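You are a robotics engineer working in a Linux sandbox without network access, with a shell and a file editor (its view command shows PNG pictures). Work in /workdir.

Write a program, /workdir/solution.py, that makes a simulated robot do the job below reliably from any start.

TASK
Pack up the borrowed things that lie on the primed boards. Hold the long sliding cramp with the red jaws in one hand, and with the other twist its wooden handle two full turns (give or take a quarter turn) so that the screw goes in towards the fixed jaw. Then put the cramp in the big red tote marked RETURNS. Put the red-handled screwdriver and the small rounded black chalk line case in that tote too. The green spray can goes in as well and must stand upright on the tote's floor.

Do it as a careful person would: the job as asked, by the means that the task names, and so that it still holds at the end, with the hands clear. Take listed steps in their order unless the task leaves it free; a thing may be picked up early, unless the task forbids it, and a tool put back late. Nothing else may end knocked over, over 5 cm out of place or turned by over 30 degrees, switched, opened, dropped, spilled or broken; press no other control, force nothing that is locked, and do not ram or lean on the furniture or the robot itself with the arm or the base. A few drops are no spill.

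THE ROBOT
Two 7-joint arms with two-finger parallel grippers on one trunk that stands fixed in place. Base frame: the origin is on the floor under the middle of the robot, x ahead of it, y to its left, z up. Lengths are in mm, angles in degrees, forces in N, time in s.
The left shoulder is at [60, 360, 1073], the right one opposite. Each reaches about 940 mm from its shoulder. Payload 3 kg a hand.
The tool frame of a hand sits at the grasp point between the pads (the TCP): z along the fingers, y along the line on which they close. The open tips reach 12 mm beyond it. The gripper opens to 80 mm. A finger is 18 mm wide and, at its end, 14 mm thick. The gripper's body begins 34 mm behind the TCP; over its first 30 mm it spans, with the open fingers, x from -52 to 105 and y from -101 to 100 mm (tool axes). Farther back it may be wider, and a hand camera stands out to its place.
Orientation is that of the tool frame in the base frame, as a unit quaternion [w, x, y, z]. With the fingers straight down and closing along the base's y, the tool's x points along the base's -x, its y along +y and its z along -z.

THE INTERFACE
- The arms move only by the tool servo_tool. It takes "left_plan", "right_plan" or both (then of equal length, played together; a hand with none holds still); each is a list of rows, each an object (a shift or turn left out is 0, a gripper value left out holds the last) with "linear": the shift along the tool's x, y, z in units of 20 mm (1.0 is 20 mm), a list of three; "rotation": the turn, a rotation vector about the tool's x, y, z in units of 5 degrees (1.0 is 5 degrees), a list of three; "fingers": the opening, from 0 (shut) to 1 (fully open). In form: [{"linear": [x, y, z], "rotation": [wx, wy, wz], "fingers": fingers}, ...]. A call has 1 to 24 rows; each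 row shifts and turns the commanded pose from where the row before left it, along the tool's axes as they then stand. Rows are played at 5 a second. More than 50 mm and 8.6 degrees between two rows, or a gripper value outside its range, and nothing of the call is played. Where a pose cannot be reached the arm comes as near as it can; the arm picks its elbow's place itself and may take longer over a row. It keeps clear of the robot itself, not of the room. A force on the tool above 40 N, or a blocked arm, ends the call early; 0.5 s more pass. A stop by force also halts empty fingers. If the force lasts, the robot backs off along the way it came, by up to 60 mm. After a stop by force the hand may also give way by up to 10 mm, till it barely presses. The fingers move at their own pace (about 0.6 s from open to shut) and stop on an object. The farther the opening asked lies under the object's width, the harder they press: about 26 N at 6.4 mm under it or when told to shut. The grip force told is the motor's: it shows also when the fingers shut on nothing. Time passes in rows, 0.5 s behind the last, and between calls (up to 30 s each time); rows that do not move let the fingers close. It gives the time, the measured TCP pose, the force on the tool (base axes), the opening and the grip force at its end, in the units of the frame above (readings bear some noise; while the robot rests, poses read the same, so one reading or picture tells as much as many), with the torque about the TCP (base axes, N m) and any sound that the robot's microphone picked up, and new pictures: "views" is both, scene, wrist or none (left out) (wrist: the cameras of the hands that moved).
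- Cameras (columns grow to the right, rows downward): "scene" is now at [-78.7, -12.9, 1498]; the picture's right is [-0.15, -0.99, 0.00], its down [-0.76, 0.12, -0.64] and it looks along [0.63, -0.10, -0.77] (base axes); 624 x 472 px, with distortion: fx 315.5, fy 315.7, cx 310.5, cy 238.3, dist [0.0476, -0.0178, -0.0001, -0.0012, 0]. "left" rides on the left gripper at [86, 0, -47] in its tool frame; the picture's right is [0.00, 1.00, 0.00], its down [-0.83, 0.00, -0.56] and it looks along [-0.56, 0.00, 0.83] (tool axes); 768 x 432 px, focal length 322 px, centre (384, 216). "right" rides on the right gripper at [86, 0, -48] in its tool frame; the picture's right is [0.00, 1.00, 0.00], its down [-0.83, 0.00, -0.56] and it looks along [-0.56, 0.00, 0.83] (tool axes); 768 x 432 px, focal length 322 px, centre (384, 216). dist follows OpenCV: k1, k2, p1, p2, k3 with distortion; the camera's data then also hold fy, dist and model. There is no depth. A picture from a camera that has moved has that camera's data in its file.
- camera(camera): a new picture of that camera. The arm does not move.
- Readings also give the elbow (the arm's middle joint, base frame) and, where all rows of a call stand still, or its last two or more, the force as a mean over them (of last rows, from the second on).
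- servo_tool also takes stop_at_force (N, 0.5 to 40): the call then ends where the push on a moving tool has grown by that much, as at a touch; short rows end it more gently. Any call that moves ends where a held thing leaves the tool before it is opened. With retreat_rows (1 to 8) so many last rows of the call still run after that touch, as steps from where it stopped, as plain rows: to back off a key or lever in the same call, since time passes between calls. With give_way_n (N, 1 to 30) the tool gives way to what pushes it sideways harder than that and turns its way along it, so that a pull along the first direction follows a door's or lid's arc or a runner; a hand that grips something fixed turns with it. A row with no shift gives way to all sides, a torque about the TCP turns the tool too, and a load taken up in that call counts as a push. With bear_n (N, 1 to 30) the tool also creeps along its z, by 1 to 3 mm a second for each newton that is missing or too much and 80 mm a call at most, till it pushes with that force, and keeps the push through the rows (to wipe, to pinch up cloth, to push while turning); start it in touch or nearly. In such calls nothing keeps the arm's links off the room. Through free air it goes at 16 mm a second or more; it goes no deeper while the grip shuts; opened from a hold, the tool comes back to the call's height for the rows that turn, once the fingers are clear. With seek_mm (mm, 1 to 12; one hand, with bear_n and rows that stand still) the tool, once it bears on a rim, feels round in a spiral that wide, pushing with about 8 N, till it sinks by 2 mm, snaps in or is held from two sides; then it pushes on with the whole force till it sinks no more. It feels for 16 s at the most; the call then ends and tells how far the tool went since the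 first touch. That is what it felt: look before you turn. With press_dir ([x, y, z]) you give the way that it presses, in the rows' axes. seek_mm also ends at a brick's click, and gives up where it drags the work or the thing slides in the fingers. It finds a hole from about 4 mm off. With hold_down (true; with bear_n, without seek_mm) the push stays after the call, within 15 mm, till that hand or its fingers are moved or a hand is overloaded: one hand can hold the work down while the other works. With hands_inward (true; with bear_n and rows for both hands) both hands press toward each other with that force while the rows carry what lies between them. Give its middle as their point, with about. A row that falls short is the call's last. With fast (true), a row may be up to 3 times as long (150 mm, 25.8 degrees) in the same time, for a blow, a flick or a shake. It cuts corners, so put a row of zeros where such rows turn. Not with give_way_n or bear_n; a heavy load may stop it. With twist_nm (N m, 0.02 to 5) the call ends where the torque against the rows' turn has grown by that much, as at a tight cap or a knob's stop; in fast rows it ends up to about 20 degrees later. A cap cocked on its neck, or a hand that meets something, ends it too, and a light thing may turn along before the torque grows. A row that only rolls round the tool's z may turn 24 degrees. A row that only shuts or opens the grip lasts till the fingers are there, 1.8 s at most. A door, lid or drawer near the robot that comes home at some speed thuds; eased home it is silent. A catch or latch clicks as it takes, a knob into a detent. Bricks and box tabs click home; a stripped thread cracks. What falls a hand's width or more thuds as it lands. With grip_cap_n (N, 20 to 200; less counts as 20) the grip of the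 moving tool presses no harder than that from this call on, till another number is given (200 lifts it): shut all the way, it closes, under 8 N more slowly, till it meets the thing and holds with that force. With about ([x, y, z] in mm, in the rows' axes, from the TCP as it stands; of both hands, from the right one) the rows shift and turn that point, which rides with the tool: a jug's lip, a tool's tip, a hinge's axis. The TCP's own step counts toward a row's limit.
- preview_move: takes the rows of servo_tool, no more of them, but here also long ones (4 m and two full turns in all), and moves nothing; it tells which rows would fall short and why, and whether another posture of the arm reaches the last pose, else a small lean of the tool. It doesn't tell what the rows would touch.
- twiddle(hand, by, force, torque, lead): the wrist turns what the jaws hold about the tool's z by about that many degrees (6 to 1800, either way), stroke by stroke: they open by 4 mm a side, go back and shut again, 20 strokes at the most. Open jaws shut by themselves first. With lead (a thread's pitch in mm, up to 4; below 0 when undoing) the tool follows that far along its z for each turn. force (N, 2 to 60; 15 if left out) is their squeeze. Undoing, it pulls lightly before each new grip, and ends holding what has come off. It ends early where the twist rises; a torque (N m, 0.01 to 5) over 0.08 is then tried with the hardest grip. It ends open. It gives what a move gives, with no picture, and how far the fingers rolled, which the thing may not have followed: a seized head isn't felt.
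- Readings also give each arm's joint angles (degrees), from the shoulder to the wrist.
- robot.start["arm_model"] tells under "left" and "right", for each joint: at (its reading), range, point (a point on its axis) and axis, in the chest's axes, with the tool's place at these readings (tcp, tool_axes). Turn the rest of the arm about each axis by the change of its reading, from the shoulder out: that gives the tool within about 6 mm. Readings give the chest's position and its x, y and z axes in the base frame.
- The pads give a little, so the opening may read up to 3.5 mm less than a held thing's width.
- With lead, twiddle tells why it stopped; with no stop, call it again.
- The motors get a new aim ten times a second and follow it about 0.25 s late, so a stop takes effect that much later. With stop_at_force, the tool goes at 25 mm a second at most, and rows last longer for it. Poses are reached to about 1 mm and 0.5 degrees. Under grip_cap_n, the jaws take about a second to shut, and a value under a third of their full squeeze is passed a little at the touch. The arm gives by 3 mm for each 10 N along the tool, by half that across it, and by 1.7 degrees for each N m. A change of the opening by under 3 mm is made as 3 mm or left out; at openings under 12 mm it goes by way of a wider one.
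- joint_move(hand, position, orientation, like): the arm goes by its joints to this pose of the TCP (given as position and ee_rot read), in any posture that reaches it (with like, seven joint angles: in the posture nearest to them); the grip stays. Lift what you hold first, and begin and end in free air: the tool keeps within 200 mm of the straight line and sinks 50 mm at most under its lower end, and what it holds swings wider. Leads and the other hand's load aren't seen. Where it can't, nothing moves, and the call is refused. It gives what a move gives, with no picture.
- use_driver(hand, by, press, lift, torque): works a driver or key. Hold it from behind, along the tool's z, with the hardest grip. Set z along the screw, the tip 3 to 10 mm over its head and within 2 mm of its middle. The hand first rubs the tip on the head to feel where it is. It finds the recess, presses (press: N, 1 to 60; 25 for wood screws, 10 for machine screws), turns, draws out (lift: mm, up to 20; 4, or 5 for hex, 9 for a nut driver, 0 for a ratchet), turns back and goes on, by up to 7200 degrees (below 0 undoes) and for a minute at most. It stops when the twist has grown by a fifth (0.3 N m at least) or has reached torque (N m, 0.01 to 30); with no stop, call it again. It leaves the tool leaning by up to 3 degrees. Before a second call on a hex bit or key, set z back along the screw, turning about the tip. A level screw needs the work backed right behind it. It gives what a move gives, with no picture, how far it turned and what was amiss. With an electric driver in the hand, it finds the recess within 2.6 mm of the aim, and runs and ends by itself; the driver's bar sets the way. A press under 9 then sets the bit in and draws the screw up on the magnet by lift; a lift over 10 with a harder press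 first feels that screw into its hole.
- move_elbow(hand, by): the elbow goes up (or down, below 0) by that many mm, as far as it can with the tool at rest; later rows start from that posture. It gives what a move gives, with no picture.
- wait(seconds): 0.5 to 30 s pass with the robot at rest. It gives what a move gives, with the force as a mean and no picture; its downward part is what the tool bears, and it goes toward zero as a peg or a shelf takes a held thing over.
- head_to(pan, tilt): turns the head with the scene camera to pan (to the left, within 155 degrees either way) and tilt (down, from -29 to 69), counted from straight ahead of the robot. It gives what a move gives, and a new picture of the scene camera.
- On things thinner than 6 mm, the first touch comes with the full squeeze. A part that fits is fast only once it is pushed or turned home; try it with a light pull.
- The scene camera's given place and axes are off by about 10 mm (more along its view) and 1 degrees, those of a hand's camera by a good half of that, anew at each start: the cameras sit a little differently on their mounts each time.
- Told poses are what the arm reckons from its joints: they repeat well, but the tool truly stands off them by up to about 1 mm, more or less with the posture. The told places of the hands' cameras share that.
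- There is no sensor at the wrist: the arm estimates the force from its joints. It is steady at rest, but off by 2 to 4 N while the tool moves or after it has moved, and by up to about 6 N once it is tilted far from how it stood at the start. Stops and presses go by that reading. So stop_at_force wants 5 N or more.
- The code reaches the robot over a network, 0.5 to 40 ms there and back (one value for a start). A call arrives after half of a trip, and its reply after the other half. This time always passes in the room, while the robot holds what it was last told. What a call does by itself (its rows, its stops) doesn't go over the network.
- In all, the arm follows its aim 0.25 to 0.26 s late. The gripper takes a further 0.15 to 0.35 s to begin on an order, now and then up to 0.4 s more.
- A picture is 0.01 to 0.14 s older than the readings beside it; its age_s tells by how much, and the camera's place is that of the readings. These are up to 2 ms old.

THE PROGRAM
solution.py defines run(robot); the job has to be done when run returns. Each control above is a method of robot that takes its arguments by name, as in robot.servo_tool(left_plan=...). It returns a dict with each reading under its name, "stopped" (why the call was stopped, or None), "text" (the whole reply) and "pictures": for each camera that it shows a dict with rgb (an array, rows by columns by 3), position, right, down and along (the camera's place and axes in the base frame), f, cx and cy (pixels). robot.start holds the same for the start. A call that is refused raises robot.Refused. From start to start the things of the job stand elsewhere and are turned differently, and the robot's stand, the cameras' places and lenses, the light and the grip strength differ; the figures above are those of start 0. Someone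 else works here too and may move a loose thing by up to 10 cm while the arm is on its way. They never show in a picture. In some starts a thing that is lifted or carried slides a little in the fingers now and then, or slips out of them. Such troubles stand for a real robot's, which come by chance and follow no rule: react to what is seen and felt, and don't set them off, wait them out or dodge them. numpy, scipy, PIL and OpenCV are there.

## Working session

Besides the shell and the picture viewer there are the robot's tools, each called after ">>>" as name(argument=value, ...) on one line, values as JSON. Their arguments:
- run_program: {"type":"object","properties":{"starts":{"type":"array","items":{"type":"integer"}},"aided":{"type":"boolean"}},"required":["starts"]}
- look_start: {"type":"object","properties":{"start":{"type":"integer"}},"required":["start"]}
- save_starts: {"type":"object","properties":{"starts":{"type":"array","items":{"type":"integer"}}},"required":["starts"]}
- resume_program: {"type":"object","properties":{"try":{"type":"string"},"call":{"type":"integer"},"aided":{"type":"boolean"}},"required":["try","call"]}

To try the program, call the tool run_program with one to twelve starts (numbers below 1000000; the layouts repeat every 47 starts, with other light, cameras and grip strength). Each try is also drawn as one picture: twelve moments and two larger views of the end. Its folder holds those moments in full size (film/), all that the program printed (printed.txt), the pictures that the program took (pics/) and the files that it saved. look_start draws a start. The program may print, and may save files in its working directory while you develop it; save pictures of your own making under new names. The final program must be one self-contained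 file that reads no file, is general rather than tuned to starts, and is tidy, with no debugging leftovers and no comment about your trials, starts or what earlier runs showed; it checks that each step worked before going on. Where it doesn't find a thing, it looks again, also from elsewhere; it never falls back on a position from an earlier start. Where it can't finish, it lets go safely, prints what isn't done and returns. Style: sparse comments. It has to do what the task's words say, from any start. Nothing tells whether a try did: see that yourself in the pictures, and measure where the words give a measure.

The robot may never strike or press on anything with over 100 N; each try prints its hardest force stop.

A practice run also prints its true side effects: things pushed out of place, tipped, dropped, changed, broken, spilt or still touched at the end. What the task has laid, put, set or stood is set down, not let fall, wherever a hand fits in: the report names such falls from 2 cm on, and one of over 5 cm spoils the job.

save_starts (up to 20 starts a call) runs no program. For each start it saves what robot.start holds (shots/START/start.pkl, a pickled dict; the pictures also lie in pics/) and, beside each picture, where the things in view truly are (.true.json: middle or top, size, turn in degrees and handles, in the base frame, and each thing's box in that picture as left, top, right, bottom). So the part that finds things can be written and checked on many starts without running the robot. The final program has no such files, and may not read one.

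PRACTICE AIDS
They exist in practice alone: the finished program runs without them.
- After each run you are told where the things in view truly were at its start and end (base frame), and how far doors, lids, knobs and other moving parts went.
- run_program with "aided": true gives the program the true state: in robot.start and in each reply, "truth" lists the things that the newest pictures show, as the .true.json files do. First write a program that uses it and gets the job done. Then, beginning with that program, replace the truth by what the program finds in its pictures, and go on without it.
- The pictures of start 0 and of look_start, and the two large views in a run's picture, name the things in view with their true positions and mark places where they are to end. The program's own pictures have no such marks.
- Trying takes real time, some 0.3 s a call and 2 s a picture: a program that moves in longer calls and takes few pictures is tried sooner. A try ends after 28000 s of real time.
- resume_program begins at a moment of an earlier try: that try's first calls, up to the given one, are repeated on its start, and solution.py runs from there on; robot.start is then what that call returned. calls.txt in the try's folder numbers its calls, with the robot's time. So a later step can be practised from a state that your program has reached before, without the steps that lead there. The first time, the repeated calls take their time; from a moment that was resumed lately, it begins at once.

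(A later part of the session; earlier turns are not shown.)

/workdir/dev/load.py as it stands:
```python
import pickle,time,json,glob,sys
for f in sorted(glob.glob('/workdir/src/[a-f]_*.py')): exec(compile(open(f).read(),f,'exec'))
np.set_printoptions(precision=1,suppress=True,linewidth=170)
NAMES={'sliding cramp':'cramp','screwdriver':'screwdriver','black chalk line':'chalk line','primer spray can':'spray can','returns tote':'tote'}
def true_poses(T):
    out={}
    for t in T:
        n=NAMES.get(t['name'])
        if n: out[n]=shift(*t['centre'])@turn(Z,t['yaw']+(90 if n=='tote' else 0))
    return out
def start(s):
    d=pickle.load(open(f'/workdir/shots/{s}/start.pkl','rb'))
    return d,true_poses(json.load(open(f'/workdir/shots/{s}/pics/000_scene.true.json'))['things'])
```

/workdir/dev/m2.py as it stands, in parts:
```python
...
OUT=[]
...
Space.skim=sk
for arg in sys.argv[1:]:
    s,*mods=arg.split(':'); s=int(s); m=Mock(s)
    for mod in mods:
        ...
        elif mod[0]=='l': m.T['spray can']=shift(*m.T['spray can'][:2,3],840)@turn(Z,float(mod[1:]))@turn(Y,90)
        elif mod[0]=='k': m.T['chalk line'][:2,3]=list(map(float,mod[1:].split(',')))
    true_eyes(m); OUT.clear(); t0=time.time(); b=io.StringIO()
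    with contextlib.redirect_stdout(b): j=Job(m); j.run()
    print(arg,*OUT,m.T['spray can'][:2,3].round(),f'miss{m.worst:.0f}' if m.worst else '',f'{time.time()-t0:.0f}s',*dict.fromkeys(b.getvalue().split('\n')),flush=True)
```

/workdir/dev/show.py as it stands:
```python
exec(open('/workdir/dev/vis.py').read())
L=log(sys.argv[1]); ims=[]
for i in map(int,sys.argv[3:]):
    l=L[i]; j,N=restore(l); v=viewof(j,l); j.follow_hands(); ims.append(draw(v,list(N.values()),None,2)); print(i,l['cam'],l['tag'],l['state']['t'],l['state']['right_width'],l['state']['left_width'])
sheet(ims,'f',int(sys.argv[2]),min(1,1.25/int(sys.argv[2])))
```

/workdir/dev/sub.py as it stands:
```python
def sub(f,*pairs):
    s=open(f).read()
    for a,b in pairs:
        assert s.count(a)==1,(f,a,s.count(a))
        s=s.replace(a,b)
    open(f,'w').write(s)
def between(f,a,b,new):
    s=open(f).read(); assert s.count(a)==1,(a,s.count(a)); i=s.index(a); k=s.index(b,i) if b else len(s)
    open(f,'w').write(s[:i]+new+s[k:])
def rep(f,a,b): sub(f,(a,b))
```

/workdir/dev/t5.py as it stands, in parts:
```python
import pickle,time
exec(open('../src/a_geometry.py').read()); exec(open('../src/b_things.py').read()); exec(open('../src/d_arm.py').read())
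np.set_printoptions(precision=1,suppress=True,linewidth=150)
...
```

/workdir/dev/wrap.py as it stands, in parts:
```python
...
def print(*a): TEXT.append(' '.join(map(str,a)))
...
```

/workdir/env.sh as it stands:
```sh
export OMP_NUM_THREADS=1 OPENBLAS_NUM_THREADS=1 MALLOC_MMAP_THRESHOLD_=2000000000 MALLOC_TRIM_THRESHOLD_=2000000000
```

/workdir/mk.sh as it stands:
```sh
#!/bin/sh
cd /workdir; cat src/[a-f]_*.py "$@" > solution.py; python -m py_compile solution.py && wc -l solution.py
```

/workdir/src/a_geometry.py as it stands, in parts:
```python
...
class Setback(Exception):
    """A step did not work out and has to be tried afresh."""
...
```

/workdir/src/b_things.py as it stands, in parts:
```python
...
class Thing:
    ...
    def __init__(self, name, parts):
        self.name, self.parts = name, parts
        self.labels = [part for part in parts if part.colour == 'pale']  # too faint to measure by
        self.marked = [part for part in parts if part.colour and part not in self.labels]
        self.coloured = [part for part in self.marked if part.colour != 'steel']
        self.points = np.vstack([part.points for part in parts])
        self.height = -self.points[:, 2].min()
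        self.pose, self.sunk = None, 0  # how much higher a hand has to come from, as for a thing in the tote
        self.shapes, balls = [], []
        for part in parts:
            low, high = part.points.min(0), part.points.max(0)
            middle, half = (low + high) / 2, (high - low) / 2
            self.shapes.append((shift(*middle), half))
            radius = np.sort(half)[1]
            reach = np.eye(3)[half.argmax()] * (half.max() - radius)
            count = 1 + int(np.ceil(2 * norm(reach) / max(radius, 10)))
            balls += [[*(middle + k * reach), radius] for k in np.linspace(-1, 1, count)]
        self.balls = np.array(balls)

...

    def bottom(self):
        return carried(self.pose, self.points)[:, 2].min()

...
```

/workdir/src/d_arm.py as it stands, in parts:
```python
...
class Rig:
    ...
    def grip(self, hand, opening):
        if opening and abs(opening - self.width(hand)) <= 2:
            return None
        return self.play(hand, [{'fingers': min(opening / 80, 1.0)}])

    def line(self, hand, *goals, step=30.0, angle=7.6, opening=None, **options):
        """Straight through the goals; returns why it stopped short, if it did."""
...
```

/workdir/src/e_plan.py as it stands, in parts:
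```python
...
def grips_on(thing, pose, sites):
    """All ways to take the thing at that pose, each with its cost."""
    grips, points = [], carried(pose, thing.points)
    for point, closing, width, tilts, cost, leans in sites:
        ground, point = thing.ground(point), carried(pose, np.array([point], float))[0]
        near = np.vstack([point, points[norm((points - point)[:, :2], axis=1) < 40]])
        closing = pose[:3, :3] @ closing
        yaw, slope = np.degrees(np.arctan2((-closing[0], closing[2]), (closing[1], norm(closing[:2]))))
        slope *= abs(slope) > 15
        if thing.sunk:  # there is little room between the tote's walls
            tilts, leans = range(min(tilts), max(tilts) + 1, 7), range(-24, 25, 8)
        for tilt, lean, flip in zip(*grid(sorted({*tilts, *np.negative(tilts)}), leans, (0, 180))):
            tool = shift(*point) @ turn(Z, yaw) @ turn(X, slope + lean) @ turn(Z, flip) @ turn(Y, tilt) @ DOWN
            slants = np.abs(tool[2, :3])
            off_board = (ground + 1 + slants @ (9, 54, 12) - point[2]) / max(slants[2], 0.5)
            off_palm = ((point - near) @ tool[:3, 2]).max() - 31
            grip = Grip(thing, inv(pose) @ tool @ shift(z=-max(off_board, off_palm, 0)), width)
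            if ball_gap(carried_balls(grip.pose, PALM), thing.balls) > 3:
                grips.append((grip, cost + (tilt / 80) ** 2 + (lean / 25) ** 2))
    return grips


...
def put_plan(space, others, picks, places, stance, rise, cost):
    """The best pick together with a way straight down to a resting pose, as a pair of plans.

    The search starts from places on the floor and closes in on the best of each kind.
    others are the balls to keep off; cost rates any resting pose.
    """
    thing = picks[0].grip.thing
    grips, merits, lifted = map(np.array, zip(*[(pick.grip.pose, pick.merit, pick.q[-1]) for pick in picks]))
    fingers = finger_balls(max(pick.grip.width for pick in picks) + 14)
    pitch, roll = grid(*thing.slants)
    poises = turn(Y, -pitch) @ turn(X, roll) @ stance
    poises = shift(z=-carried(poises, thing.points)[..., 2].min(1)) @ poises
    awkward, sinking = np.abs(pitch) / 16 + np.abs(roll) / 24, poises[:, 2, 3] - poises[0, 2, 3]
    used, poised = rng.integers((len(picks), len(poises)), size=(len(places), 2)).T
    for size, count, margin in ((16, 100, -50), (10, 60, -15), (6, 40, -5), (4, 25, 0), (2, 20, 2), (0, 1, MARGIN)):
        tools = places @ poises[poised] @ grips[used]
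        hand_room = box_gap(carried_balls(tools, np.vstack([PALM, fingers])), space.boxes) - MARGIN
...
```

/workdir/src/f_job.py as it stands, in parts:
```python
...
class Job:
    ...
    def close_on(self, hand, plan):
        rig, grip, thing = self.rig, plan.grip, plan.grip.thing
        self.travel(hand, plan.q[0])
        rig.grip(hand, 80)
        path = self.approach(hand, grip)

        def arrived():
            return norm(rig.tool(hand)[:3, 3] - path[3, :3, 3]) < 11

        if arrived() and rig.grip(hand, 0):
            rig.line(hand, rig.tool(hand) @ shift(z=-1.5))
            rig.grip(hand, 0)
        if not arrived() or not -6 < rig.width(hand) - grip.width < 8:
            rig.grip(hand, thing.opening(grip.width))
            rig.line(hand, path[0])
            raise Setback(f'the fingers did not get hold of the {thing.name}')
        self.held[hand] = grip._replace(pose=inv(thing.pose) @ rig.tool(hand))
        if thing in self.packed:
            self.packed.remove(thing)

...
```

```bash
cd /workdir && . ./env.sh && python - <<'E'
exec(open('dev/sub.py').read())
rep('src/e_plan.py',"""             for pick in picks]
    return max((pair""","""             for pick in picks[:28]]
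    return max((pair""")
rep('src/e_plan.py',"""                grips.append((grip, cost + (tilt / 80) ** 2 + (lean / 25) ** 2))
""","""                grips.append((grip, cost + (tilt / 80) ** 2 + (lean / 25) ** 2 + thing.missed(grip.pose)))
""")
rep('src/b_things.py',"""        self.shapes, balls = [], []
""","""        self.misses, self.shapes, balls = [], [], []
""")
rep('src/b_things.py',"""    def bottom(self):
""","""    def missed(self, grip):
        \"\"\"How often the fingers have failed to get hold of it by about that grip.\"\"\"
        return sum((np.abs(miss - grip) < (0.15, 0.15, 0.15, 10)).all() for miss in self.misses)

    def bottom(self):
""")
rep('src/f_job.py',"""            rig.line(hand, path[0])
            raise Setback(f'the fingers did not""","""            rig.line(hand, path[0])
            thing.misses.append(grip.pose)
            raise Setback(f'the fingers did not""")
rep('dev/m2.py',"""        elif mod[0]=='k':""","""        elif mod[0]=='n': NUDGE[:]=[np.array(list(map(float,mod[1:].split(','))))]
        elif mod[0]=='k':""")
rep('dev/m2.py',"""for arg in sys.argv[1:]:
    s,*mods=arg.split(':');""","""NUDGE=[]; _ap=Job.approach
def ap(self,hand,grip):
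    if NUDGE and grip.thing is self.chalk:
        m.T['chalk line'][:2,3]+=NUDGE.pop(); OUT.append(f"NUDGE{m.T['chalk line'][:2,3].round()}"); raise Setback('nudged')
    return _ap(self,hand,grip)
Job.approach=ap
for arg in sys.argv[1:]:
    NUDGE.clear(); s,*mods=arg.split(':');""")
rep('dev/m2.py',"m.T['spray can'][:2,3].round(),f'miss","*[f'OUTSIDE {t.name}' for t in j.items if np.abs(m.T[t.name][:2,3]-m.T['tote'][:2,3]).max()>170],f'miss")
E
python - <<'E'
exec(open('/workdir/dev/load.py').read())
for s in range(47):
    d,T=start(s); print(s,T['tote'][:2,3].round(),'chalk',T['chalk line'][:2,3].round(),'can',T['spray can'][:2,3].round(),end=' | ' if s%2==0 else '\n')
E
(python dev/m2.py 30:n88,-8 23:n95,0 > /tmp/a.txt 2>&1 & python dev/m2.py 26:n95,0 33:n95,20 > /tmp/b.txt 2>&1; wait); cat /tmp/a.txt /tmp/b.txt
```

```text
0 [ 680. -210.] chalk [839.  47.] can [786. 210.] | 1 [ 680. -260.] chalk [806. 158.] can [886.   6.]
2 [ 680. -210.] chalk [814.  83.] can [814. 298.] | 3 [ 680. -210.] chalk [559. 216.] can [714. 293.]
4 [ 680. -260.] chalk [780. 172.] can [936. 106.] | 5 [ 680. -210.] chalk [902. 113.] can [925. 187.]
6 [ 680. -210.] chalk [840. 136.] can [702. 199.] | 7 [ 680. -210.] chalk [814. 251.] can [925.  89.]
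8 [ 680. -210.] chalk [640. 244.] can [752.  42.] | 9 [ 680. -210.] chalk [833.  66.] can [758. 207.]
10 [ 680. -310.] chalk [493.   8.] can [670. 141.] | 11 [ 680. -310.] chalk [874.  12.] can [759. 149.]
12 [ 680. -260.] chalk [736. 221.] can [990. 180.] | 13 [ 680. -110.] chalk [818. 252.] can [950. 201.]
14 [ 680. -260.] chalk [546.  49.] can [849. 109.] | 15 [ 680. -160.] chalk [628. 115.] can [760. 101.]
16 [ 680. -210.] chalk [712. 163.] can [847. 154.] | 17 [ 730. -160.] chalk [836.  97.] can [785. 237.]
18 [ 680. -260.] chalk [677.  -2.] can [823. 141.] | 19 [ 680. -260.] chalk [826. 145.] can [611. 120.]
20 [ 680. -260.] chalk [904.  63.] can [990.  30.] | 21 [ 680. -160.] chalk [717. 225.] can [843. 166.]
22 [ 680. -210.] chalk [629.  83.] can [896. 164.] | 23 [ 680. -210.] chalk [875. 127.] can [839. 231.]
24 [ 680. -210.] chalk [872. 108.] can [771. 160.] | 25 [ 730. -260.] chalk [819. 142.] can [680.  23.]
26 [ 680. -210.] chalk [819.  84.] can [805. 282.] | 27 [ 680. -510.] chalk [ 637. -120.] can [ 966. -222.]
28 [680. -10.] chalk [627. 336.] can [950. 270.] | 29 [ 730. -210.] chalk [941. 196.] can [725. 154.]
30 [ 730. -260.] chalk [816.  23.] can [803. 219.] | 31 [ 680. -110.] chalk [824. 162.] can [945. 270.]
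32 [ 680. -210.] chalk [625. 164.] can [798. 206.] | 33 [ 680. -260.] chalk [826. 134.] can [719.  27.]
34 [ 680. -110.] chalk [797. 272.] can [978. 284.] | 35 [ 680. -210.] chalk [645.  99.] can [786.  59.]
36 [ 680. -110.] chalk [642. 260.] can [969. 297.] | 37 [ 680. -160.] chalk [886. 204.] can [731. 291.]
38 [ 680. -210.] chalk [523. 109.] can [969. 245.] | 39 [ 680. -210.] chalk [718. 246.] can [856. 172.]
40 [ 730. -210.] chalk [739. 128.] can [900. 167.] | 41 [ 680. -160.] chalk [701. 143.] can [938. 106.]
42 [ 680. -210.] chalk [695. 191.] can [961. 227.] | 43 [ 680. -210.] chalk [644. 114.] can [880.  53.]
44 [ 730. -260.] chalk [756.  81.] can [910. 225.] | 45 [ 680. -210.] chalk [645.  95.] can [806. 238.]
46 [ 680. -210.] chalk [483.  47.] can [859. 130.] | 30:n88,-8 L:cra30 R:cra10 L:spr35 (5:360+0) L:scr0 (6:156+0) R:scr15 (7:5+354) R:cha15 NUDGE[904.  15.] RAKE R:scr16 (noskim [  28  -15   12   17   -9  -14 -223]) RAKE L:scr0 RAKE L:scr15 (2:25+0) RAKE L:spr0 (5:288+0) RAKE L:scr30 (noskim [ 21 -52  -5  59 -29  -3 -24]) R:scr30 R:scr0 (10:67+516) R:spr35 (4:287+0) R:cha50 (noskim [-34 -49  16  48  79  44 133]) R:spr20 (7:0+517)  128s Setback: nudged. Setback: the fingers did not get hold of the screwdriver. 
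23:n95,0 L:cra15 R:cra10 R:scr15 (10:190+305) L:cha30 NUDGE[970. 127.] RAKE R:scr21 (noskim [  -5    4   42    6  -42  -22 -178]) RAKE L:spr20 (2:101+0) RAKE L:scr30 (noskim [  7 -33  -3  45  -1  15 -31]) R:scr0 R:scr0 (noskim [-48 -21  17   7 -12  15  27]) L:spr20 (6:243+0) L:cha30 (8:328+0) R:cha0 (7:0+280) R:spr35 (noskim [-47 -42  26  24 -22  59 -75])  91s Setback: nudged. Setback: the fingers did not get hold of the screwdriver. 
26:n95,0 L:cra42 R:cra10 R:scr0 (6:13+369) R:cha30 NUDGE[914.  84.] L:cha40 (7:515+0) R:cha0 (8:175+265) L:spr20 (9:274+255)  45s Setback: nudged. 
33:n95,20 L:cra42 R:cra10 R:scr15 (9:120+424) L:cha15 NUDGE[921. 154.] L:cha30 (noskim [-19 -61  23  87  -5   7  87]) R:cha15 (8:0+324) R:spr20 (7:133+253)  43s Setback: nudged. 
```

```bash
cd /workdir && . ./env.sh && ./mk.sh dev/wrap.py && awk 'length>120' src/*.py; (nohup nice -n 19 python dev/m2.py $(seq 0 46) > /tmp/all.txt 2>&1 &)
```

```text
1969 solution.py
```

>>> run_program(starts=[218,222,223,224,225,226,227,228,229,230,231,232])

```text
start 218: the program ran to its end; ended at 499 s after 260 calls; force stops 0; side effects: none; picture: runs/036_start218/film.png
truly, at the start (base frame, mm): sliding cramp middle [406.0, 123.0, 823.0], turned 52.0 degrees; sliding cramp handle middle [508.0, 209.0, 823.0], turned to 0.0 degrees (shut 0.0, open 2880.0); returns tote middle [730.0, -260.0, 912.0], turned -90.0 degrees; screwdriver middle [722.0, 139.0, 825.0], turned 177.0 degrees; black chalk line middle [816.0, 23.0, 834.0], turned -128.0 degrees; primer spray can middle [803.0, 219.0, 902.0], turned -72.0 degrees; tote top [730.0, -260.0, 816.0], turned -90.0 degrees
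truly, at the end (base frame, mm): sliding cramp middle [749.0, -259.0, 870.0], turned 36.0 degrees; sliding cramp handle middle [865.0, -210.0, 896.0], turned to 735.2 degrees (shut 0.0, open 2880.0); returns tote middle [732.0, -259.0, 912.0], turned -90.0 degrees; screwdriver middle [741.0, -267.0, 867.0], turned 91.0 degrees; black chalk line middle [600.0, -239.0, 838.0], turned 23.0 degrees; primer spray can middle [679.0, -182.0, 906.0], turned 22.0 degrees; tote top [732.0, -259.0, 816.0], turned -90.0 degrees
truly, parts that move: sliding cramp handle turns from 0 (shut) to 2880 (open) degrees: 0 at the start, 0 to 735.2 on the way, 735.2 at the end; sliding cramp jaw slides from 0 (shut) to 205 (open) mm: 0 at the start, 0 to 1.4 on the way, 1.4 at the end; sliding cramp pad slides from 0 (shut) to 16 (open) mm: 0 at the start, 0 to 4.1 on the way, 4.1 at the end
0 setbacks

start 222: the program ran to its end; ended at 439 s after 237 calls; force stops 0; side effects: none; picture: runs/036_start222/film.png
truly, at the start (base frame, mm): sliding cramp middle [371.0, 271.0, 821.0], turned -93.0 degrees; sliding cramp handle middle [337.0, 142.0, 826.0], turned to 0.0 degrees (shut 0.0, open 2880.0); returns tote middle [680.0, -110.0, 912.0], turned -90.0 degrees; screwdriver middle [593.0, 180.0, 824.0], turned 32.0 degrees; black chalk line middle [797.0, 272.0, 834.0], turned 17.0 degrees; primer spray can middle [978.0, 284.0, 902.0], turned 26.0 degrees; tote top [680.0, -110.0, 816.0], turned -90.0 degrees; sliding cramp jaw middle [368.0, 211.0, 823.0], slid to -0.0 (shut 0.0, open 205.0); sliding cramp pad middle [341.0, 226.0, 823.0], slid to 0.0 (shut 0.0, open 16.0)
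truly, at the end (base frame, mm): sliding cramp middle [698.0, -108.0, 873.0], turned 36.0 degrees; sliding cramp handle middle [811.0, -61.0, 901.0], turned to 725.1 degrees (shut 0.0, open 2880.0); returns tote middle [680.0, -109.0, 912.0], turned -90.0 degrees; screwdriver middle [692.0, -125.0, 867.0], turned 108.0 degrees; black chalk line middle [559.0, -104.0, 838.0], turned -31.0 degrees; primer spray can middle [636.0, -201.0, 906.0], turned -37.0 degrees
truly, parts that move: sliding cramp handle turns from 0 (shut) to 2880 (open) degrees: 0 at the start, 0 to 725.1 on the way, 725.1 at the end; sliding cramp jaw slides from 0 (shut) to 205 (open) mm: -0 at the start, -0 to 4.2 on the way, 4.2 at the end; sliding cramp pad slides from 0 (shut) to 16 (open) mm: 0 at the start, 0 to 4 on the way, 4 at the end
0 setbacks

start 223: the program ran to its end; ended at 443 s after 235 calls; force stops 0; side effects: none; picture: runs/036_start223/film.png
truly, at the start (base frame, mm): sliding cramp middle [449.0, 164.0, 823.0], turned -58.0 degrees; sliding cramp handle middle [494.0, 39.0, 823.0], turned to 0.0 degrees (shut 0.0, open 2880.0); returns tote middle [680.0, -210.0, 912.0], turned -90.0 degrees; screwdriver middle [770.0, 217.0, 825.0], turned 7.0 degrees; black chalk line middle [645.0, 99.0, 834.0], turned -110.0 degrees; primer spray can middle [786.0, 59.0, 902.0], turned -84.0 degrees; tote top [680.0, -210.0, 816.0], turned -90.0 degrees
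truly, at the end (base frame, mm): sliding cramp middle [661.0, -211.0, 870.0], turned -144.0 degrees; sliding cramp handle middle [545.0, -260.0, 896.0], turned to 718.4 degrees (shut 0.0, open 2880.0); returns tote middle [679.0, -211.0, 912.0], turned -90.0 degrees; screwdriver middle [727.0, -272.0, 828.0], turned -157.0 degrees; black chalk line middle [733.0, -126.0, 838.0], turned -70.0 degrees; primer spray can middle [636.0, -130.0, 906.0], turned -19.0 degrees
truly, parts that move: sliding cramp handle turns from 0 (shut) to 2880 (open) degrees: 0 at the start, 0 to 718.4 on the way, 718.4 at the end; sliding cramp jaw slides from 0 (shut) to 205 (open) mm: 0 at the start, 0 to 1.2 on the way, 1.2 at the end; sliding cramp pad slides from 0 (shut) to 16 (open) mm: 0 at the start, 0 to 4 on the way, 4 at the end
0 setbacks

start 224: the program ran to its end; ended at 427 s after 229 calls; force stops 0; side effects: none; picture: runs/036_start224/film.png
truly, at the start (base frame, mm): sliding cramp middle [353.0, 271.0, 821.0], turned 103.0 degrees; sliding cramp handle middle [351.0, 404.0, 826.0], turned to 0.0 degrees (shut 0.0, open 2880.0); returns tote middle [680.0, -110.0, 912.0], turned -90.0 degrees; screwdriver middle [522.0, 302.0, 824.0], turned 102.0 degrees; black chalk line middle [642.0, 260.0, 834.0], turned -150.0 degrees; primer spray can middle [969.0, 297.0, 902.0], turned -93.0 degrees; tote top [680.0, -110.0, 816.0], turned -90.0 degrees
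truly, at the end (base frame, mm): sliding cramp middle [663.0, -111.0, 870.0], turned -144.0 degrees; sliding cramp handle middle [547.0, -160.0, 896.0], turned to 719.2 degrees (shut 0.0, open 2880.0); returns tote middle [681.0, -111.0, 912.0], turned -90.0 degrees; screwdriver middle [676.0, -101.0, 866.0], turned -106.0 degrees; black chalk line middle [757.0, -174.0, 838.0], turned 138.0 degrees; primer spray can middle [699.0, -218.0, 906.0], turned -151.0 degrees; tote top [681.0, -111.0, 816.0], turned -90.0 degrees
truly, parts that move: sliding cramp handle turns from 0 (shut) to 2880 (open) degrees: 0 at the start, 0 to 719.3 on the way, 719.2 at the end; sliding cramp jaw slides from 0 (shut) to 205 (open) mm: -0 at the start, -0 to 1.2 on the way, 1.2 at the end; sliding cramp pad slides from 0 (shut) to 16 (open) mm: 0 at the start, 0 to 4 on the way, 4 at the end
0 setbacks

start 225: the program ran to its end; ended at 590 s after 304 calls; force stops 0; side effects: none; picture: runs/036_start225/film.png
truly, at the start (base frame, mm): sliding cramp middle [400.0, 221.0, 821.0], turned -90.0 degrees; sliding cramp handle middle [372.0, 90.0, 826.0], turned to 0.0 degrees (shut 0.0, open 2880.0); returns tote middle [680.0, -160.0, 912.0], turned -90.0 degrees; screwdriver middle [615.0, 161.0, 824.0], turned -95.0 degrees; black chalk line middle [886.0, 204.0, 834.0], turned 78.0 degrees; primer spray can middle [731.0, 291.0, 902.0], turned -174.0 degrees; tote top [680.0, -160.0, 816.0], turned -90.0 degrees
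truly, at the end (base frame, mm): sliding cramp middle [665.0, -158.0, 870.0], turned -144.0 degrees; sliding cramp handle middle [550.0, -206.0, 896.0], turned to 726.4 degrees (shut 0.0, open 2880.0); returns tote middle [683.0, -157.0, 912.0], turned -90.0 degrees; screwdriver middle [727.0, -222.0, 828.0], turned -157.0 degrees; black chalk line middle [641.0, -97.0, 838.0], turned 43.0 degrees; primer spray can middle [732.0, -60.0, 906.0], turned 161.0 degrees; tote top [683.0, -157.0, 816.0], turned -90.0 degrees
truly, parts that move: sliding cramp handle turns from 0 (shut) to 2880 (open) degrees: 0 at the start, 0 to 726.4 on the way, 726.4 at the end; sliding cramp jaw slides from 0 (shut) to 205 (open) mm: -0 at the start, -0 to 2.1 on the way, 2.1 at the end; sliding cramp pad slides from 0 (shut) to 16 (open) mm: 0 at the start, 0 to 4 on the way, 4 at the end
2 setbacks

start 226: the program ran to its end; ended at 390 s after 206 calls; force stops 0; side effects: none; picture: runs/036_start226/film.png
truly, at the start (base frame, mm): sliding cramp middle [400.0, 171.0, 821.0], turned -90.0 degrees; sliding cramp handle middle [372.0, 40.0, 826.0], turned to 0.0 degrees (shut 0.0, open 2880.0); returns tote middle [680.0, -210.0, 912.0], turned -90.0 degrees; screwdriver middle [634.0, 214.0, 825.0], turned 8.0 degrees; black chalk line middle [523.0, 109.0, 834.0], turned -83.0 degrees; primer spray can middle [969.0, 245.0, 902.0], turned -15.0 degrees; tote top [680.0, -210.0, 816.0], turned -90.0 degrees
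truly, at the end (base frame, mm): sliding cramp middle [668.0, -220.0, 870.0], turned -144.0 degrees; sliding cramp handle middle [553.0, -268.0, 896.0], turned to 727.2 degrees (shut 0.0, open 2880.0); returns tote middle [686.0, -219.0, 912.0], turned -90.0 degrees; screwdriver middle [714.0, -288.0, 828.0], turned -149.0 degrees; black chalk line middle [734.0, -142.0, 838.0], turned -71.0 degrees; primer spray can middle [675.0, -180.0, 906.0], turned -5.0 degrees
truly, parts that move: sliding cramp handle turns from 0 (shut) to 2880 (open) degrees: 0 at the start, 0 to 727.2 on the way, 727.2 at the end; sliding cramp jaw slides from 0 (shut) to 205 (open) mm: -0 at the start, -0 to 1.6 on the way, 1.6 at the end; sliding cramp pad slides from 0 (shut) to 16 (open) mm: 0 at the start, 0 to 4 on the way, 4 at the end
0 setbacks

start 227: the program ran to its end; ended at 436 s after 229 calls; force stops 0; side effects: none; picture: runs/036_start227/film.png
truly, at the start (base frame, mm): sliding cramp middle [400.0, 171.0, 821.0], turned -90.0 degrees; sliding cramp handle middle [372.0, 40.0, 826.0], turned to 0.0 degrees (shut 0.0, open 2880.0); returns tote middle [680.0, -210.0, 912.0], turned -90.0 degrees; screwdriver middle [548.0, 90.0, 824.0], turned -53.0 degrees; black chalk line middle [718.0, 246.0, 834.0], turned -50.0 degrees; primer spray can middle [856.0, 172.0, 902.0], turned -114.0 degrees; tote top [680.0, -210.0, 816.0], turned -90.0 degrees
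truly, at the end (base frame, mm): sliding cramp middle [665.0, -219.0, 870.0], turned -145.0 degrees; sliding cramp handle middle [549.0, -266.0, 896.0], turned to 726.7 degrees (shut 0.0, open 2880.0); returns tote middle [683.0, -219.0, 912.0], turned -91.0 degrees; screwdriver middle [726.0, -264.0, 828.0], turned -157.0 degrees; black chalk line middle [737.0, -136.0, 838.0], turned -65.0 degrees; primer spray can middle [664.0, -164.0, 906.0], turned -161.0 degrees; tote top [683.0, -219.0, 816.0], turned -91.0 degrees
truly, parts that move: sliding cramp handle turns from 0 (shut) to 2880 (open) degrees: 0 at the start, 0 to 726.7 on the way, 726.7 at the end; sliding cramp jaw slides from 0 (shut) to 205 (open) mm: -0 at the start, -0 to 1.4 on the way, 1.4 at the end; sliding cramp pad slides from 0 (shut) to 16 (open) mm: 0 at the start, 0 to 4 on the way, 4 at the end
0 setbacks

start 228: the program ran to its end; ended at 517 s after 258 calls; force stops 0; side effects: none; picture: runs/036_start228/film.png
truly, at the start (base frame, mm): sliding cramp middle [450.0, 171.0, 821.0], turned -90.0 degrees; sliding cramp handle middle [422.0, 40.0, 826.0], turned to 0.0 degrees (shut 0.0, open 2880.0); returns tote middle [730.0, -210.0, 912.0], turned -90.0 degrees; screwdriver middle [590.0, 203.0, 824.0], turned -109.0 degrees; black chalk line middle [739.0, 128.0, 834.0], turned -4.0 degrees; primer spray can middle [900.0, 167.0, 902.0], turned 112.0 degrees; tote top [730.0, -210.0, 816.0], turned -90.0 degrees
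truly, at the end (base frame, mm): sliding cramp middle [749.0, -208.0, 870.0], turned 36.0 degrees; sliding cramp handle middle [864.0, -160.0, 896.0], turned to 730.3 degrees (shut 0.0, open 2880.0); returns tote middle [732.0, -208.0, 912.0], turned -90.0 degrees; screwdriver middle [714.0, -223.0, 865.0], turned 104.0 degrees; black chalk line middle [810.0, -263.0, 838.0], turned 135.0 degrees; primer spray can middle [667.0, -182.0, 906.0], turned 89.0 degrees; tote top [732.0, -208.0, 816.0], turned -90.0 degrees
truly, parts that move: sliding cramp handle turns from 0 (shut) to 2880 (open) degrees: 0 at the start, 0 to 730.4 on the way, 730.3 at the end; sliding cramp jaw slides from 0 (shut) to 205 (open) mm: -0 at the start, -0 to 2.8 on the way, 2.8 at the end; sliding cramp pad slides from 0 (shut) to 16 (open) mm: 0 at the start, 0 to 4.1 on the way, 4.1 at the end
1 setbacks

start 229: the program ran to its end; ended at 471 s after 253 calls; force stops 0; side effects: none; picture: runs/036_start229/film.png
truly, at the start (base frame, mm): sliding cramp middle [400.0, 221.0, 821.0], turned -90.0 degrees; sliding cramp handle middle [372.0, 90.0, 826.0], turned to 0.0 degrees (shut 0.0, open 2880.0); returns tote middle [680.0, -160.0, 912.0], turned -90.0 degrees; screwdriver middle [737.0, 264.0, 825.0], turned 24.0 degrees; black chalk line middle [701.0, 143.0, 834.0], turned 90.0 degrees; primer spray can middle [938.0, 106.0, 902.0], turned -90.0 degrees; tote top [680.0, -160.0, 816.0], turned -90.0 degrees; sliding cramp jaw middle [400.0, 160.0, 823.0], slid to -0.0 (shut 0.0, open 205.0); sliding cramp pad middle [372.0, 174.0, 823.0], slid to 0.0 (shut 0.0, open 16.0)
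truly, at the end (base frame, mm): sliding cramp middle [660.0, -162.0, 870.0], turned -144.0 degrees; sliding cramp handle middle [545.0, -211.0, 896.0], turned to 732.3 degrees (shut 0.0, open 2880.0); returns tote middle [678.0, -162.0, 912.0], turned -90.0 degrees; screwdriver middle [672.0, -158.0, 868.0], turned -90.0 degrees; black chalk line middle [746.0, -199.0, 838.0], turned 145.0 degrees; primer spray can middle [636.0, -278.0, 906.0], turned -147.0 degrees; tote top [678.0, -162.0, 816.0], turned -90.0 degrees
truly, parts that move: sliding cramp handle turns from 0 (shut) to 2880 (open) degrees: 0 at the start, 0 to 732.4 on the way, 732.3 at the end; sliding cramp jaw slides from 0 (shut) to 205 (open) mm: -0 at the start, -0 to 2.6 on the way, 2.6 at the end; sliding cramp pad slides from 0 (shut) to 16 (open) mm: 0 at the start, 0 to 4.1 on the way, 4.1 at the end
1 setbacks

start 230: the program ran to its end; ended at 499 s after 259 calls; force stops 0; side effects: none; picture: runs/036_start230/film.png
truly, at the start (base frame, mm): sliding cramp middle [400.0, 171.0, 821.0], turned -90.0 degrees; sliding cramp handle middle [372.0, 41.0, 826.0], turned to 0.0 degrees (shut 0.0, open 2880.0); returns tote middle [680.0, -210.0, 912.0], turned -90.0 degrees; screwdriver middle [533.0, 201.0, 824.0], turned 87.0 degrees; black chalk line middle [695.0, 191.0, 834.0], turned 9.0 degrees; primer spray can middle [961.0, 227.0, 902.0], turned -115.0 degrees; tote top [680.0, -210.0, 816.0], turned -90.0 degrees
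truly, at the end (base frame, mm): sliding cramp middle [670.0, -219.0, 870.0], turned -145.0 degrees; sliding cramp handle middle [554.0, -267.0, 896.0], turned to 732.7 degrees (shut 0.0, open 2880.0); returns tote middle [687.0, -219.0, 912.0], turned -90.0 degrees; screwdriver middle [723.0, -279.0, 828.0], turned -151.0 degrees; black chalk line middle [718.0, -127.0, 838.0], turned 110.0 degrees; primer spray can middle [674.0, -178.0, 906.0], turned -107.0 degrees; tote top [687.0, -219.0, 816.0], turned -90.0 degrees
truly, parts that move: sliding cramp handle turns from 0 (shut) to 2880 (open) degrees: 0 at the start, 0 to 732.7 on the way, 732.7 at the end; sliding cramp jaw slides from 0 (shut) to 205 (open) mm: -0 at the start, -0 to 1.3 on the way, 1.3 at the end; sliding cramp pad slides from 0 (shut) to 16 (open) mm: 0 at the start, 0 to 4.1 on the way, 4.1 at the end
1 setbacks

start 231: the program ran to its end; ended at 570 s after 312 calls; force stops 0; side effects: none; picture: runs/036_start231/film.png
truly, at the start (base frame, mm): sliding cramp middle [400.0, 171.0, 821.0], turned -90.0 degrees; sliding cramp handle middle [372.0, 40.0, 826.0], turned to 0.0 degrees (shut 0.0, open 2880.0); returns tote middle [680.0, -210.0, 912.0], turned -90.0 degrees; screwdriver middle [580.0, 153.0, 824.0], turned -82.0 degrees; black chalk line middle [644.0, 114.0, 834.0], turned 92.0 degrees; primer spray can middle [880.0, 53.0, 902.0], turned 17.0 degrees; tote top [680.0, -210.0, 816.0], turned -90.0 degrees
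truly, at the end (base frame, mm): sliding cramp middle [701.0, -209.0, 870.0], turned 35.0 degrees; sliding cramp handle middle [816.0, -161.0, 896.0], turned to 735.7 degrees (shut 0.0, open 2880.0); returns tote middle [684.0, -209.0, 912.0], turned -90.0 degrees; screwdriver middle [705.0, -231.0, 863.0], turned 119.0 degrees; black chalk line middle [644.0, -292.0, 838.0], turned 85.0 degrees; primer spray can middle [619.0, -171.0, 906.0], turned 66.0 degrees; tote top [684.0, -209.0, 816.0], turned -90.0 degrees
truly, parts that move: sliding cramp handle turns from 0 (shut) to 2880 (open) degrees: 0 at the start, 0 to 735.7 on the way, 735.7 at the end; sliding cramp jaw slides from 0 (shut) to 205 (open) mm: -0 at the start, -0 to 2.6 on the way, 2.6 at the end; sliding cramp pad slides from 0 (shut) to 16 (open) mm: 0 at the start, 0 to 4.1 on the way, 4.1 at the end
2 setbacks

start 232: the program ran to its end; ended at 454 s after 240 calls; force stops 0; side effects: none; picture: runs/036_start232/film.png
truly, at the start (base frame, mm): sliding cramp middle [377.0, 129.0, 821.0], turned -64.0 degrees; sliding cramp handle middle [409.0, -1.0, 826.0], turned to 0.0 degrees (shut 0.0, open 2880.0); returns tote middle [730.0, -260.0, 912.0], turned -90.0 degrees; screwdriver middle [587.0, 157.0, 824.0], turned -71.0 degrees; black chalk line middle [756.0, 81.0, 834.0], turned 139.0 degrees; primer spray can middle [910.0, 225.0, 902.0], turned -80.0 degrees; tote top [730.0, -260.0, 816.0], turned -90.0 degrees
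truly, at the end (base frame, mm): sliding cramp middle [754.0, -255.0, 870.0], turned 35.0 degrees; sliding cramp handle middle [870.0, -209.0, 896.0], turned to 724.1 degrees (shut 0.0, open 2880.0); returns tote middle [736.0, -255.0, 912.0], turned -91.0 degrees; screwdriver middle [764.0, -274.0, 864.0], turned 113.0 degrees; black chalk line middle [616.0, -255.0, 838.0], turned -122.0 degrees; primer spray can middle [691.0, -211.0, 906.0], turned -165.0 degrees; tote top [736.0, -255.0, 816.0], turned -91.0 degrees
truly, parts that move: sliding cramp handle turns from 0 (shut) to 2880 (open) degrees: 0 at the start, 0 to 724.1 on the way, 724.1 at the end; sliding cramp jaw slides from 0 (shut) to 205 (open) mm: -0 at the start, -0 to 1.5 on the way, 1.5 at the end; sliding cramp pad slides from 0 (shut) to 16 (open) mm: 0 at the start, 0 to 4 on the way, 4 at the end
0 setbacks
```

```bash
cd /workdir; grep -H -B2 Setback runs/036_*/log.txt | cut -c14-170; echo; grep -h ' put ' runs/036_*/log.txt | awk '{print $4}' | sort -n | head -8 | tr '\n' ' '; echo; sed -E 's/\((noskim[^)]*|[0-9]+:[0-9+]+)\) ?//g' /tmp/all.txt | cut -c1-220
```

```text
t225/log.txt-   #10 cramp s0.4 m0.66 d[0 0 -0 -0 -0 0] e
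t225/log.txt-52 servo_tool stopped in row 4 (left hand): the held thing left the tool; the commanded pose is now the measured o
t225/log.txt:Setback: the cramp slipped out of the fingers.

t225/log.txt-427 joint_move stopped (left hand): the held thing left the tool; the commanded pose is now the measured one
t225/log.txt-427 posture off 32 [26 57 -18 32 2 85 -85] [18 52 -5 48 -6 68 -117]
t225/log.txt:Setback: the chalk line slipped out of the fingers.

t228/log.txt-70 put right 4.6 [427 139 825]
t228/log.txt-72 servo_tool stopped in row 8 (right hand): the held thing left the tool; the commanded pose is now the measured 
t228/log.txt:Setback: the cramp slipped out of the fingers.

t229/log.txt-88 joint_move was refused: it found no way there; nothing moved
t229/log.txt-   #16 cramp s1.8 m0.61 d[-3 -0 -3 1 -0 -0] e
t229/log.txt:Setback: the fingers are not on the handle.

t230/log.txt-   #28 screw s0.6 m0.80 d[-1 5 -1 0 -1 -0] e
t230/log.txt-290 pick right chalk line 1.8 [0.3 0.0 -1.0]
t230/log.txt:Setback: the chalk line is no longer where it was.

t231/log.txt-181 joint_move was refused: it found no way there; nothing moved
t231/log.txt-   #28 cramp s1.5 m0.57 d[-2 -1 -0 1 1 0] e
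t231/log.txt:Setback: the fingers are not on the handle.

t231/log.txt-232 joint_move was refused: it found no way there; nothing moved
t231/log.txt-   #35 cramp s1.6 m0.62 d[0 0 -3 3 0 -1] e
t231/log.txt:Setback: the fingers are not on the handle.

-1.2 -0.7 0.6 0.8 0.9 1.2 1.4 2.3 
0 R:cra0 L:cra30 L:cra0 R:cra0 R:scr0 L:cha15 R:cha15 L:spr35  61s Setback: the fingers did not get hold of the cramp. 
1 L:cra0 R:cra10 R:scr0 L:cha15 R:cha0 R:spr50  36s 
2 L:cra42 R:cra10 L:scr15 L:cha15 R:cha0 L:spr35  35s 
3 L:cra42 R:cra10 R:scr30 R:scr30 R:cha0 L:spr20  46s 
4 L:cra15 R:cra10 R:scr15 L:cha30 R:cha0 L:spr50  75s 
5 L:cra15 R:cra10 R:scr15 L:cha40 R:cha15 L:spr35  69s 
6 L:cra30 R:cra10 R:scr0 L:spr20 L:cha15 R:cha15 R:spr0  65s 
7 L:cra15 R:cra10 R:scr30 L:cha30 R:cha0 L:spr65  40s 
8 L:cra15 R:cra10 L:scr30 R:scr15 R:cha15 R:spr35  44s 
9 L:cra0 R:cra10 R:scr0 L:spr35 L:cha15 R:cha0 R:spr0  58s 
10 L:cra15 R:cra10 L:scr30 R:scr0 R:cha0 R:spr20  39s 
11 L:cra20 L:cra0 L:cra15 R:cra0 R:scr0 L:spr20 L:cha30 R:cha15 R:spr0  69s Setback: the fingers did not get hold of the cramp. 
12 RAKE L:cra35 L:cra28 L:cra10 L:cra0 L:cra30 R:cra10 R:scr15 L:cha15 R:cha30 L:spr35  76s Setback: the fingers did not get hold of the cramp. 
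13 L:cra15 R:cra28 R:scr15 L:cha0 L:spr50  28s 
14 L:cra0 R:cra10 R:scr0 R:cha0 L:spr20  31s 
15 L:cra28 L:cra42 L:cra30 R:cra0 R:scr15 R:cha0 L:spr20  49s Setback: the fingers did not get hold of the cramp. 
16 L:cra42 R:cra10 L:scr15 R:scr15 R:cha15 L:spr20  42s 
17 R:cra10 L:cra30 L:cra0 R:cra0 L:scr15 R:scr30 L:cha15 R:cha0 L:spr65  94s Setback: the fingers did not get hold of the cramp. 
18 L:cra0 R:cra10 R:scr15 R:cha15 L:spr20  30s 
```

```bash
cd /workdir && pgrep -af m2.py | cut -c1-60; grep -c refused runs/036_*/log.txt | tr '\n' ' '; echo; sed -n 5,30p runs/036_start229/log.txt | cut -c1-150; echo; sed -n 1,50p runs/036_start231/log.txt | cut -c1-150
```

```text
runs/036_start218/log.txt:0 runs/036_start222/log.txt:1 runs/036_start223/log.txt:0 runs/036_start224/log.txt:0 runs/036_start225/log.txt:0 runs/036_start226/log.txt:0 runs/036_start227/log.txt:0 runs/036_start228/log.txt:0 runs/036_start229/log.txt:1 runs/036_start230/log.txt:1 runs/036_start231/log.txt:2 runs/036_start232/log.txt:0 
52 pick right cramp 3.4 [-0.0 0.2 -1.0]
   #12 cramp s0.4 m0.75 d[-0 0 0 -0 0 -0] e
   #13 cramp s0.5 m0.65 d[0 0 0 -0 0 -0] e
81 twist
88 joint_move was refused: it found no way there; nothing moved
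   #16 cramp s1.8 m0.61 d[-3 -0 -3 1 -0 -0] e
Setback: the fingers are not on the handle.
127 survey    
127 twist
   #23 cramp s1.8 m0.64 d[-1 0 3 -0 -4 0] e
   #26 cramp s1.7 m0.58 d[-0 1 -1 0 0 -0] e
   turned 720 None grip [-33 28 -0]
219 lay_cramp
   #28 cramp s1.1 m0.69 d[-1 -0 1 0 -0 -0] e
   touch [705 -168 865]
   #29 cramp s0.5 m0.72 d[-1 -2 -5 1 -1 0] e
271 pick left screwdriver 1.5 [-0.2 -0.1 -1.0]
   #31 screw s0.7 m0.77 d[1 1 -0 -0 -0 -0] e
   #32 screw s1.0 m0.55 d[0 0 -0 0 0 0] e
284 put left 0.8 [676 -107 852]
   #34 screw UNSEEN s1.5 m0.23 d[0 0 0 -0 0 0] e
   touch [672 -107 855]
   #35 screw s0.8 m0.79 d[-1 0 -1 -0 2 1] e
331 pick right chalk line 1.1 [-0.0 0.3 -1.0]
   #37 chalk s1.0 m0.99 d[-0 -2 0 0 -0 -0] e
   #38 chalk s1.0 m0.86 d[0 -0 -0 -0 -0 -0] e

30 survey     
30 pick left cramp 1.4 [0.0 -0.3 -1.0]
   #9 cramp s1.0 m0.57 d[-1 1 -0 0 0 -0] e
   #10 cramp s1.0 m0.60 d[1 -0 0 0 -0 -0] e
58 pick right cramp 3.7 [-0.0 0.2 -1.0]
   #12 cramp s0.4 m0.80 d[-0 0 0 0 0 0] e
   #13 cramp s0.4 m0.67 d[-0 1 0 0 0 0] e
86 twist
   #16 cramp s1.8 m0.59 d[-5 -1 -12 1 -0 -0] e
106 set_cramp_down
117 put right 3.9 [380 136 830]
   #18 tote UNSEEN s0.0 m0.00 d[0 0 0 -0 0 0] e
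   #18 cramp s0.8 m0.83 d[-0 -0 0 1 0 -0] e
   touch [380 136 830]
   #19 cramp s0.4 m0.84 d[-1 -1 0 -1 0 0] e
142 pick left cramp 1.6 [-0.1 -0.5 -0.9]
   #21 cramp s0.3 m0.84 d[4 -0 0 -0 0 -0] e
   #22 cramp s0.3 m0.86 d[0 0 0 0 -0 0] e
155 pick right cramp 3.7 [-0.0 -0.2 -1.0]
   #24 cramp s0.5 m0.68 d[-0 1 -0 0 0 -0] e
   #25 cramp s0.2 m0.55 d[1 0 0 0 -0 0] e
181 twist
181 joint_move was refused: it found no way there; nothing moved
   #28 cramp s1.5 m0.57 d[-2 -1 -0 1 1 0] e
Setback: the fingers are not on the handle.
221 survey    
221 twist
232 joint_move was refused: it found no way there; nothing moved
   #35 cramp s1.6 m0.62 d[0 0 -3 3 0 -1] e
Setback: the fingers are not on the handle.
266 survey    
266 twist
   #42 cramp s1.7 m0.64 d[-1 0 8 -2 -10 1] e
   #45 cramp s1.6 m0.68 d[-0 0 -2 1 0 -0] e
   turned 720 None grip [-34 30 -3]
357 lay_cramp
   #47 cramp s0.7 m0.58 d[1 -1 2 0 1 -0] e
   touch [657 -203 860]
   #48 cramp s0.6 m0.68 d[-3 -0 -1 0 -1 1] e
396 pick right screwdriver 1.7 [-0.0 0.3 -1.0]
   #50 screw s0.7 m0.79 d[-0 0 0 0 0 -0] e
   #51 screw s1.0 m0.76 d[0 0 0 -0 0 0] e
424 put right 2.3 [729 -273 850]
   #53 tote UNSEEN s0.0 m0.00 d[-0 0 0 -0 0 0] e
   #53 screw s1.7 m0.55 d[3 1 0 -0 -0 -0] e
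   touch [731 -274 856]
   #54 screw s0.8 m0.74 d[-3 3 -2 -1 2 2] e
456 pick right chalk line 1.6 [-0.0 0.3 -1.0]
   #56 chalk s1.0 m0.98 d[-1 -1 0 0 -0 0] e
   #57 chalk s1.0 m0.89 d[-0 -0 0 -0 0 -0] e
```

```bash
cd /workdir && . ./env.sh && awk '$2>80 && $2<128' runs/036_start229/calls.txt | tr '\n' ';' | cut -c1-1500; echo; python - <<'E'
exec(open('/workdir/dev/load.py').read())
for run,idx in (('036_start229',(14,15,17,21,22)),('036_start231',(26,27,29,33,34,36,40,41))):
    model,L=pickle.load(open(f'runs/{run}/log.pkl','rb'))
    for i in idx:
        l=L[i]; s=l['state']; print(i,l['cam'],l['tag'],round(s['t']),'L',np.round(s['left_position']),np.round(s['left_joint angles']),s['left_width'],'R',np.round(s['right_position']),np.round(s['right_joint angles']),s['right_width'])
E
tail -3 /tmp/all.txt | cut -c1-200
```

```text
46 81.0 s servo_tool;47 86.6 s joint_move;48 88.2 s joint_move;49 90.9 s servo_tool;50 93.5 s joint_move;51 95.2 s servo_tool;52 96.6 s servo_tool;53 96.6 s camera;54 99.6 s servo_tool;55 99.6 s camera;56 99.7 s camera;57 104.7 s servo_tool;58 106.3 s servo_tool;59 107.5 s servo_tool;60 108.8 s servo_tool;61 111.3 s servo_tool;62 111.3 s camera;63 113.5 s joint_move;64 114.7 s joint_move;65 115.9 s joint_move;66 115.9 s camera;67 118.5 s joint_move;68 120.3 s joint_move;69 122.4 s joint_move;70 122.4 s camera;71 124.6 s joint_move;72 126.6 s joint_move;73 126.7 s camera;

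14 left measure_cramp 97 L [ 429.  370. 1111.] [ -10.  -39.    7.  151.    7.   61. -106.] 79.7 R [360. 168. 960.] [  68.   24.    6.  107.  -53.   72. -130.] 18.0
15 left measure_cramp 100 L [ 529.  355. 1033.] [ -4.  45.  12.  72. -10. 147. -91.] 79.7 R [360. 168. 961.] [  68.   24.    6.  107.  -53.   72. -130.] 18.0
17 right survey 111 L [ 531.  353. 1080.] [ -5.  43.  13.  68. -10. 152. -91.] 79.7 R [360. 168. 960.] [  68.   24.    6.  107.  -53.   72. -130.] 18.0
21 left measure_cramp 140 L [ 414.  310. 1089.] [  8. -34.  -0. 148.   0.  68. -88.] 79.7 R [358. 133. 953.] [  80.   17.   -9.  121.  -63.   61. -146.] 18.0
22 left measure_cramp 143 L [500. 301. 996.] [  7.  48.  -0.  76.   2. 148. -88.] 79.7 R [358. 133. 953.] [  80.   17.   -9.  121.  -63.   61. -146.] 18.0
26 left measure_cramp 192 L [ 416.  265. 1099.] [  8. -33.   6. 146.   4.  67. -93.] 80.0 R [346.  91. 950.] [ 84.  20. -10. 119. -55.  76.  38.] 17.9
27 left measure_cramp 195 L [ 502.  241. 1007.] [ 10.  50.   7.  71.  -0. 150. -85.] 80.0 R [346.  91. 950.] [ 84.  20. -10. 119. -55.  76.  38.] 17.9
29 right survey 208 L [ 503.  240. 1081.] [  9.  46.   9.  68.  -0. 159. -84.] 79.8 R [346.  91. 950.] [ 84.  20. -10. 119. -55.  76.  38.] 17.9
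33 left measure_cramp 237 L [ 415.  301. 1119.] [ 11. -38.  -1. 148.  -0.  67. -91.] 79.8 R [ 369.  128. 1002.] [ 71.  18.   3. 114. -61.  78.  36.] 17.9
34 left measure_cramp 240 L [ 509.  283. 1036.] [ 10.  44.  -0.  74.  -1. 149. -91.] 79.8 R [ 369.  128. 1002.] [ 71.  18.   3. 114. -61.  78.  36.] 17.9
36 right survey 253 L [ 512.  281. 1080.] [ 10.  44.   0.  68.  -2. 157. -91.] 79.7 R [ 370.  129. 1002.] [ 71.  18.   3. 114. -61.  78.  36.] 17.9
40 left measure_cramp 277 L [ 445.  239. 1116.] [  7. -21.   9. 132.   4.  79. -84.] 79.7 R [361.  67. 987.] [ 73.   6.  -6. 128. -52.  62.  22.] 17.9
41 left measure_cramp 280 L [ 516.  230. 1011.] [  8.  59.   7.  60.  13. 161. -73.] 79.7 R [361.  67. 987.] [ 73.   6.  -6. 128. -52.  62.  22.] 17.9
16 L:cra42 R:cra10 L:scr15 (noskim [ 15 -52  -3  70  14 -20   1]) R:scr15 (8:126+467) R:cha15 (8:201+402) L:spr20 (7:91+349)  42s 
17 R:cra10 (8:104+0) L:cra30 L:cra0 R:cra0 L:scr15 (3:148+0) R:scr30 (7:68+335) L:cha15 (noskim [   1  -40   -5   51   21    8 -104]) R:cha0 (6:0+419) L:spr65 (7:117+392)  94s Setback: the fingers did
18 L:cra0 R:cra10 R:scr15 (7:118+472) R:cha15 (9:21+207) L:spr20 (7:179+197)  30s 
```

```bash
cd /workdir && . ./env.sh && python dev/show.py 036_start229 3 14 15 16 17 18 21
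```

```text
14 left measure_cramp 96.6 18.0 79.7
15 left measure_cramp 99.6 18.0 79.7
16 right measure_cramp 99.6 18.0 79.7
17 right survey 111.3 18.0 79.7
18 left survey 115.9 18.0 79.7
21 left measure_cramp 140.0 18.0 79.7
```

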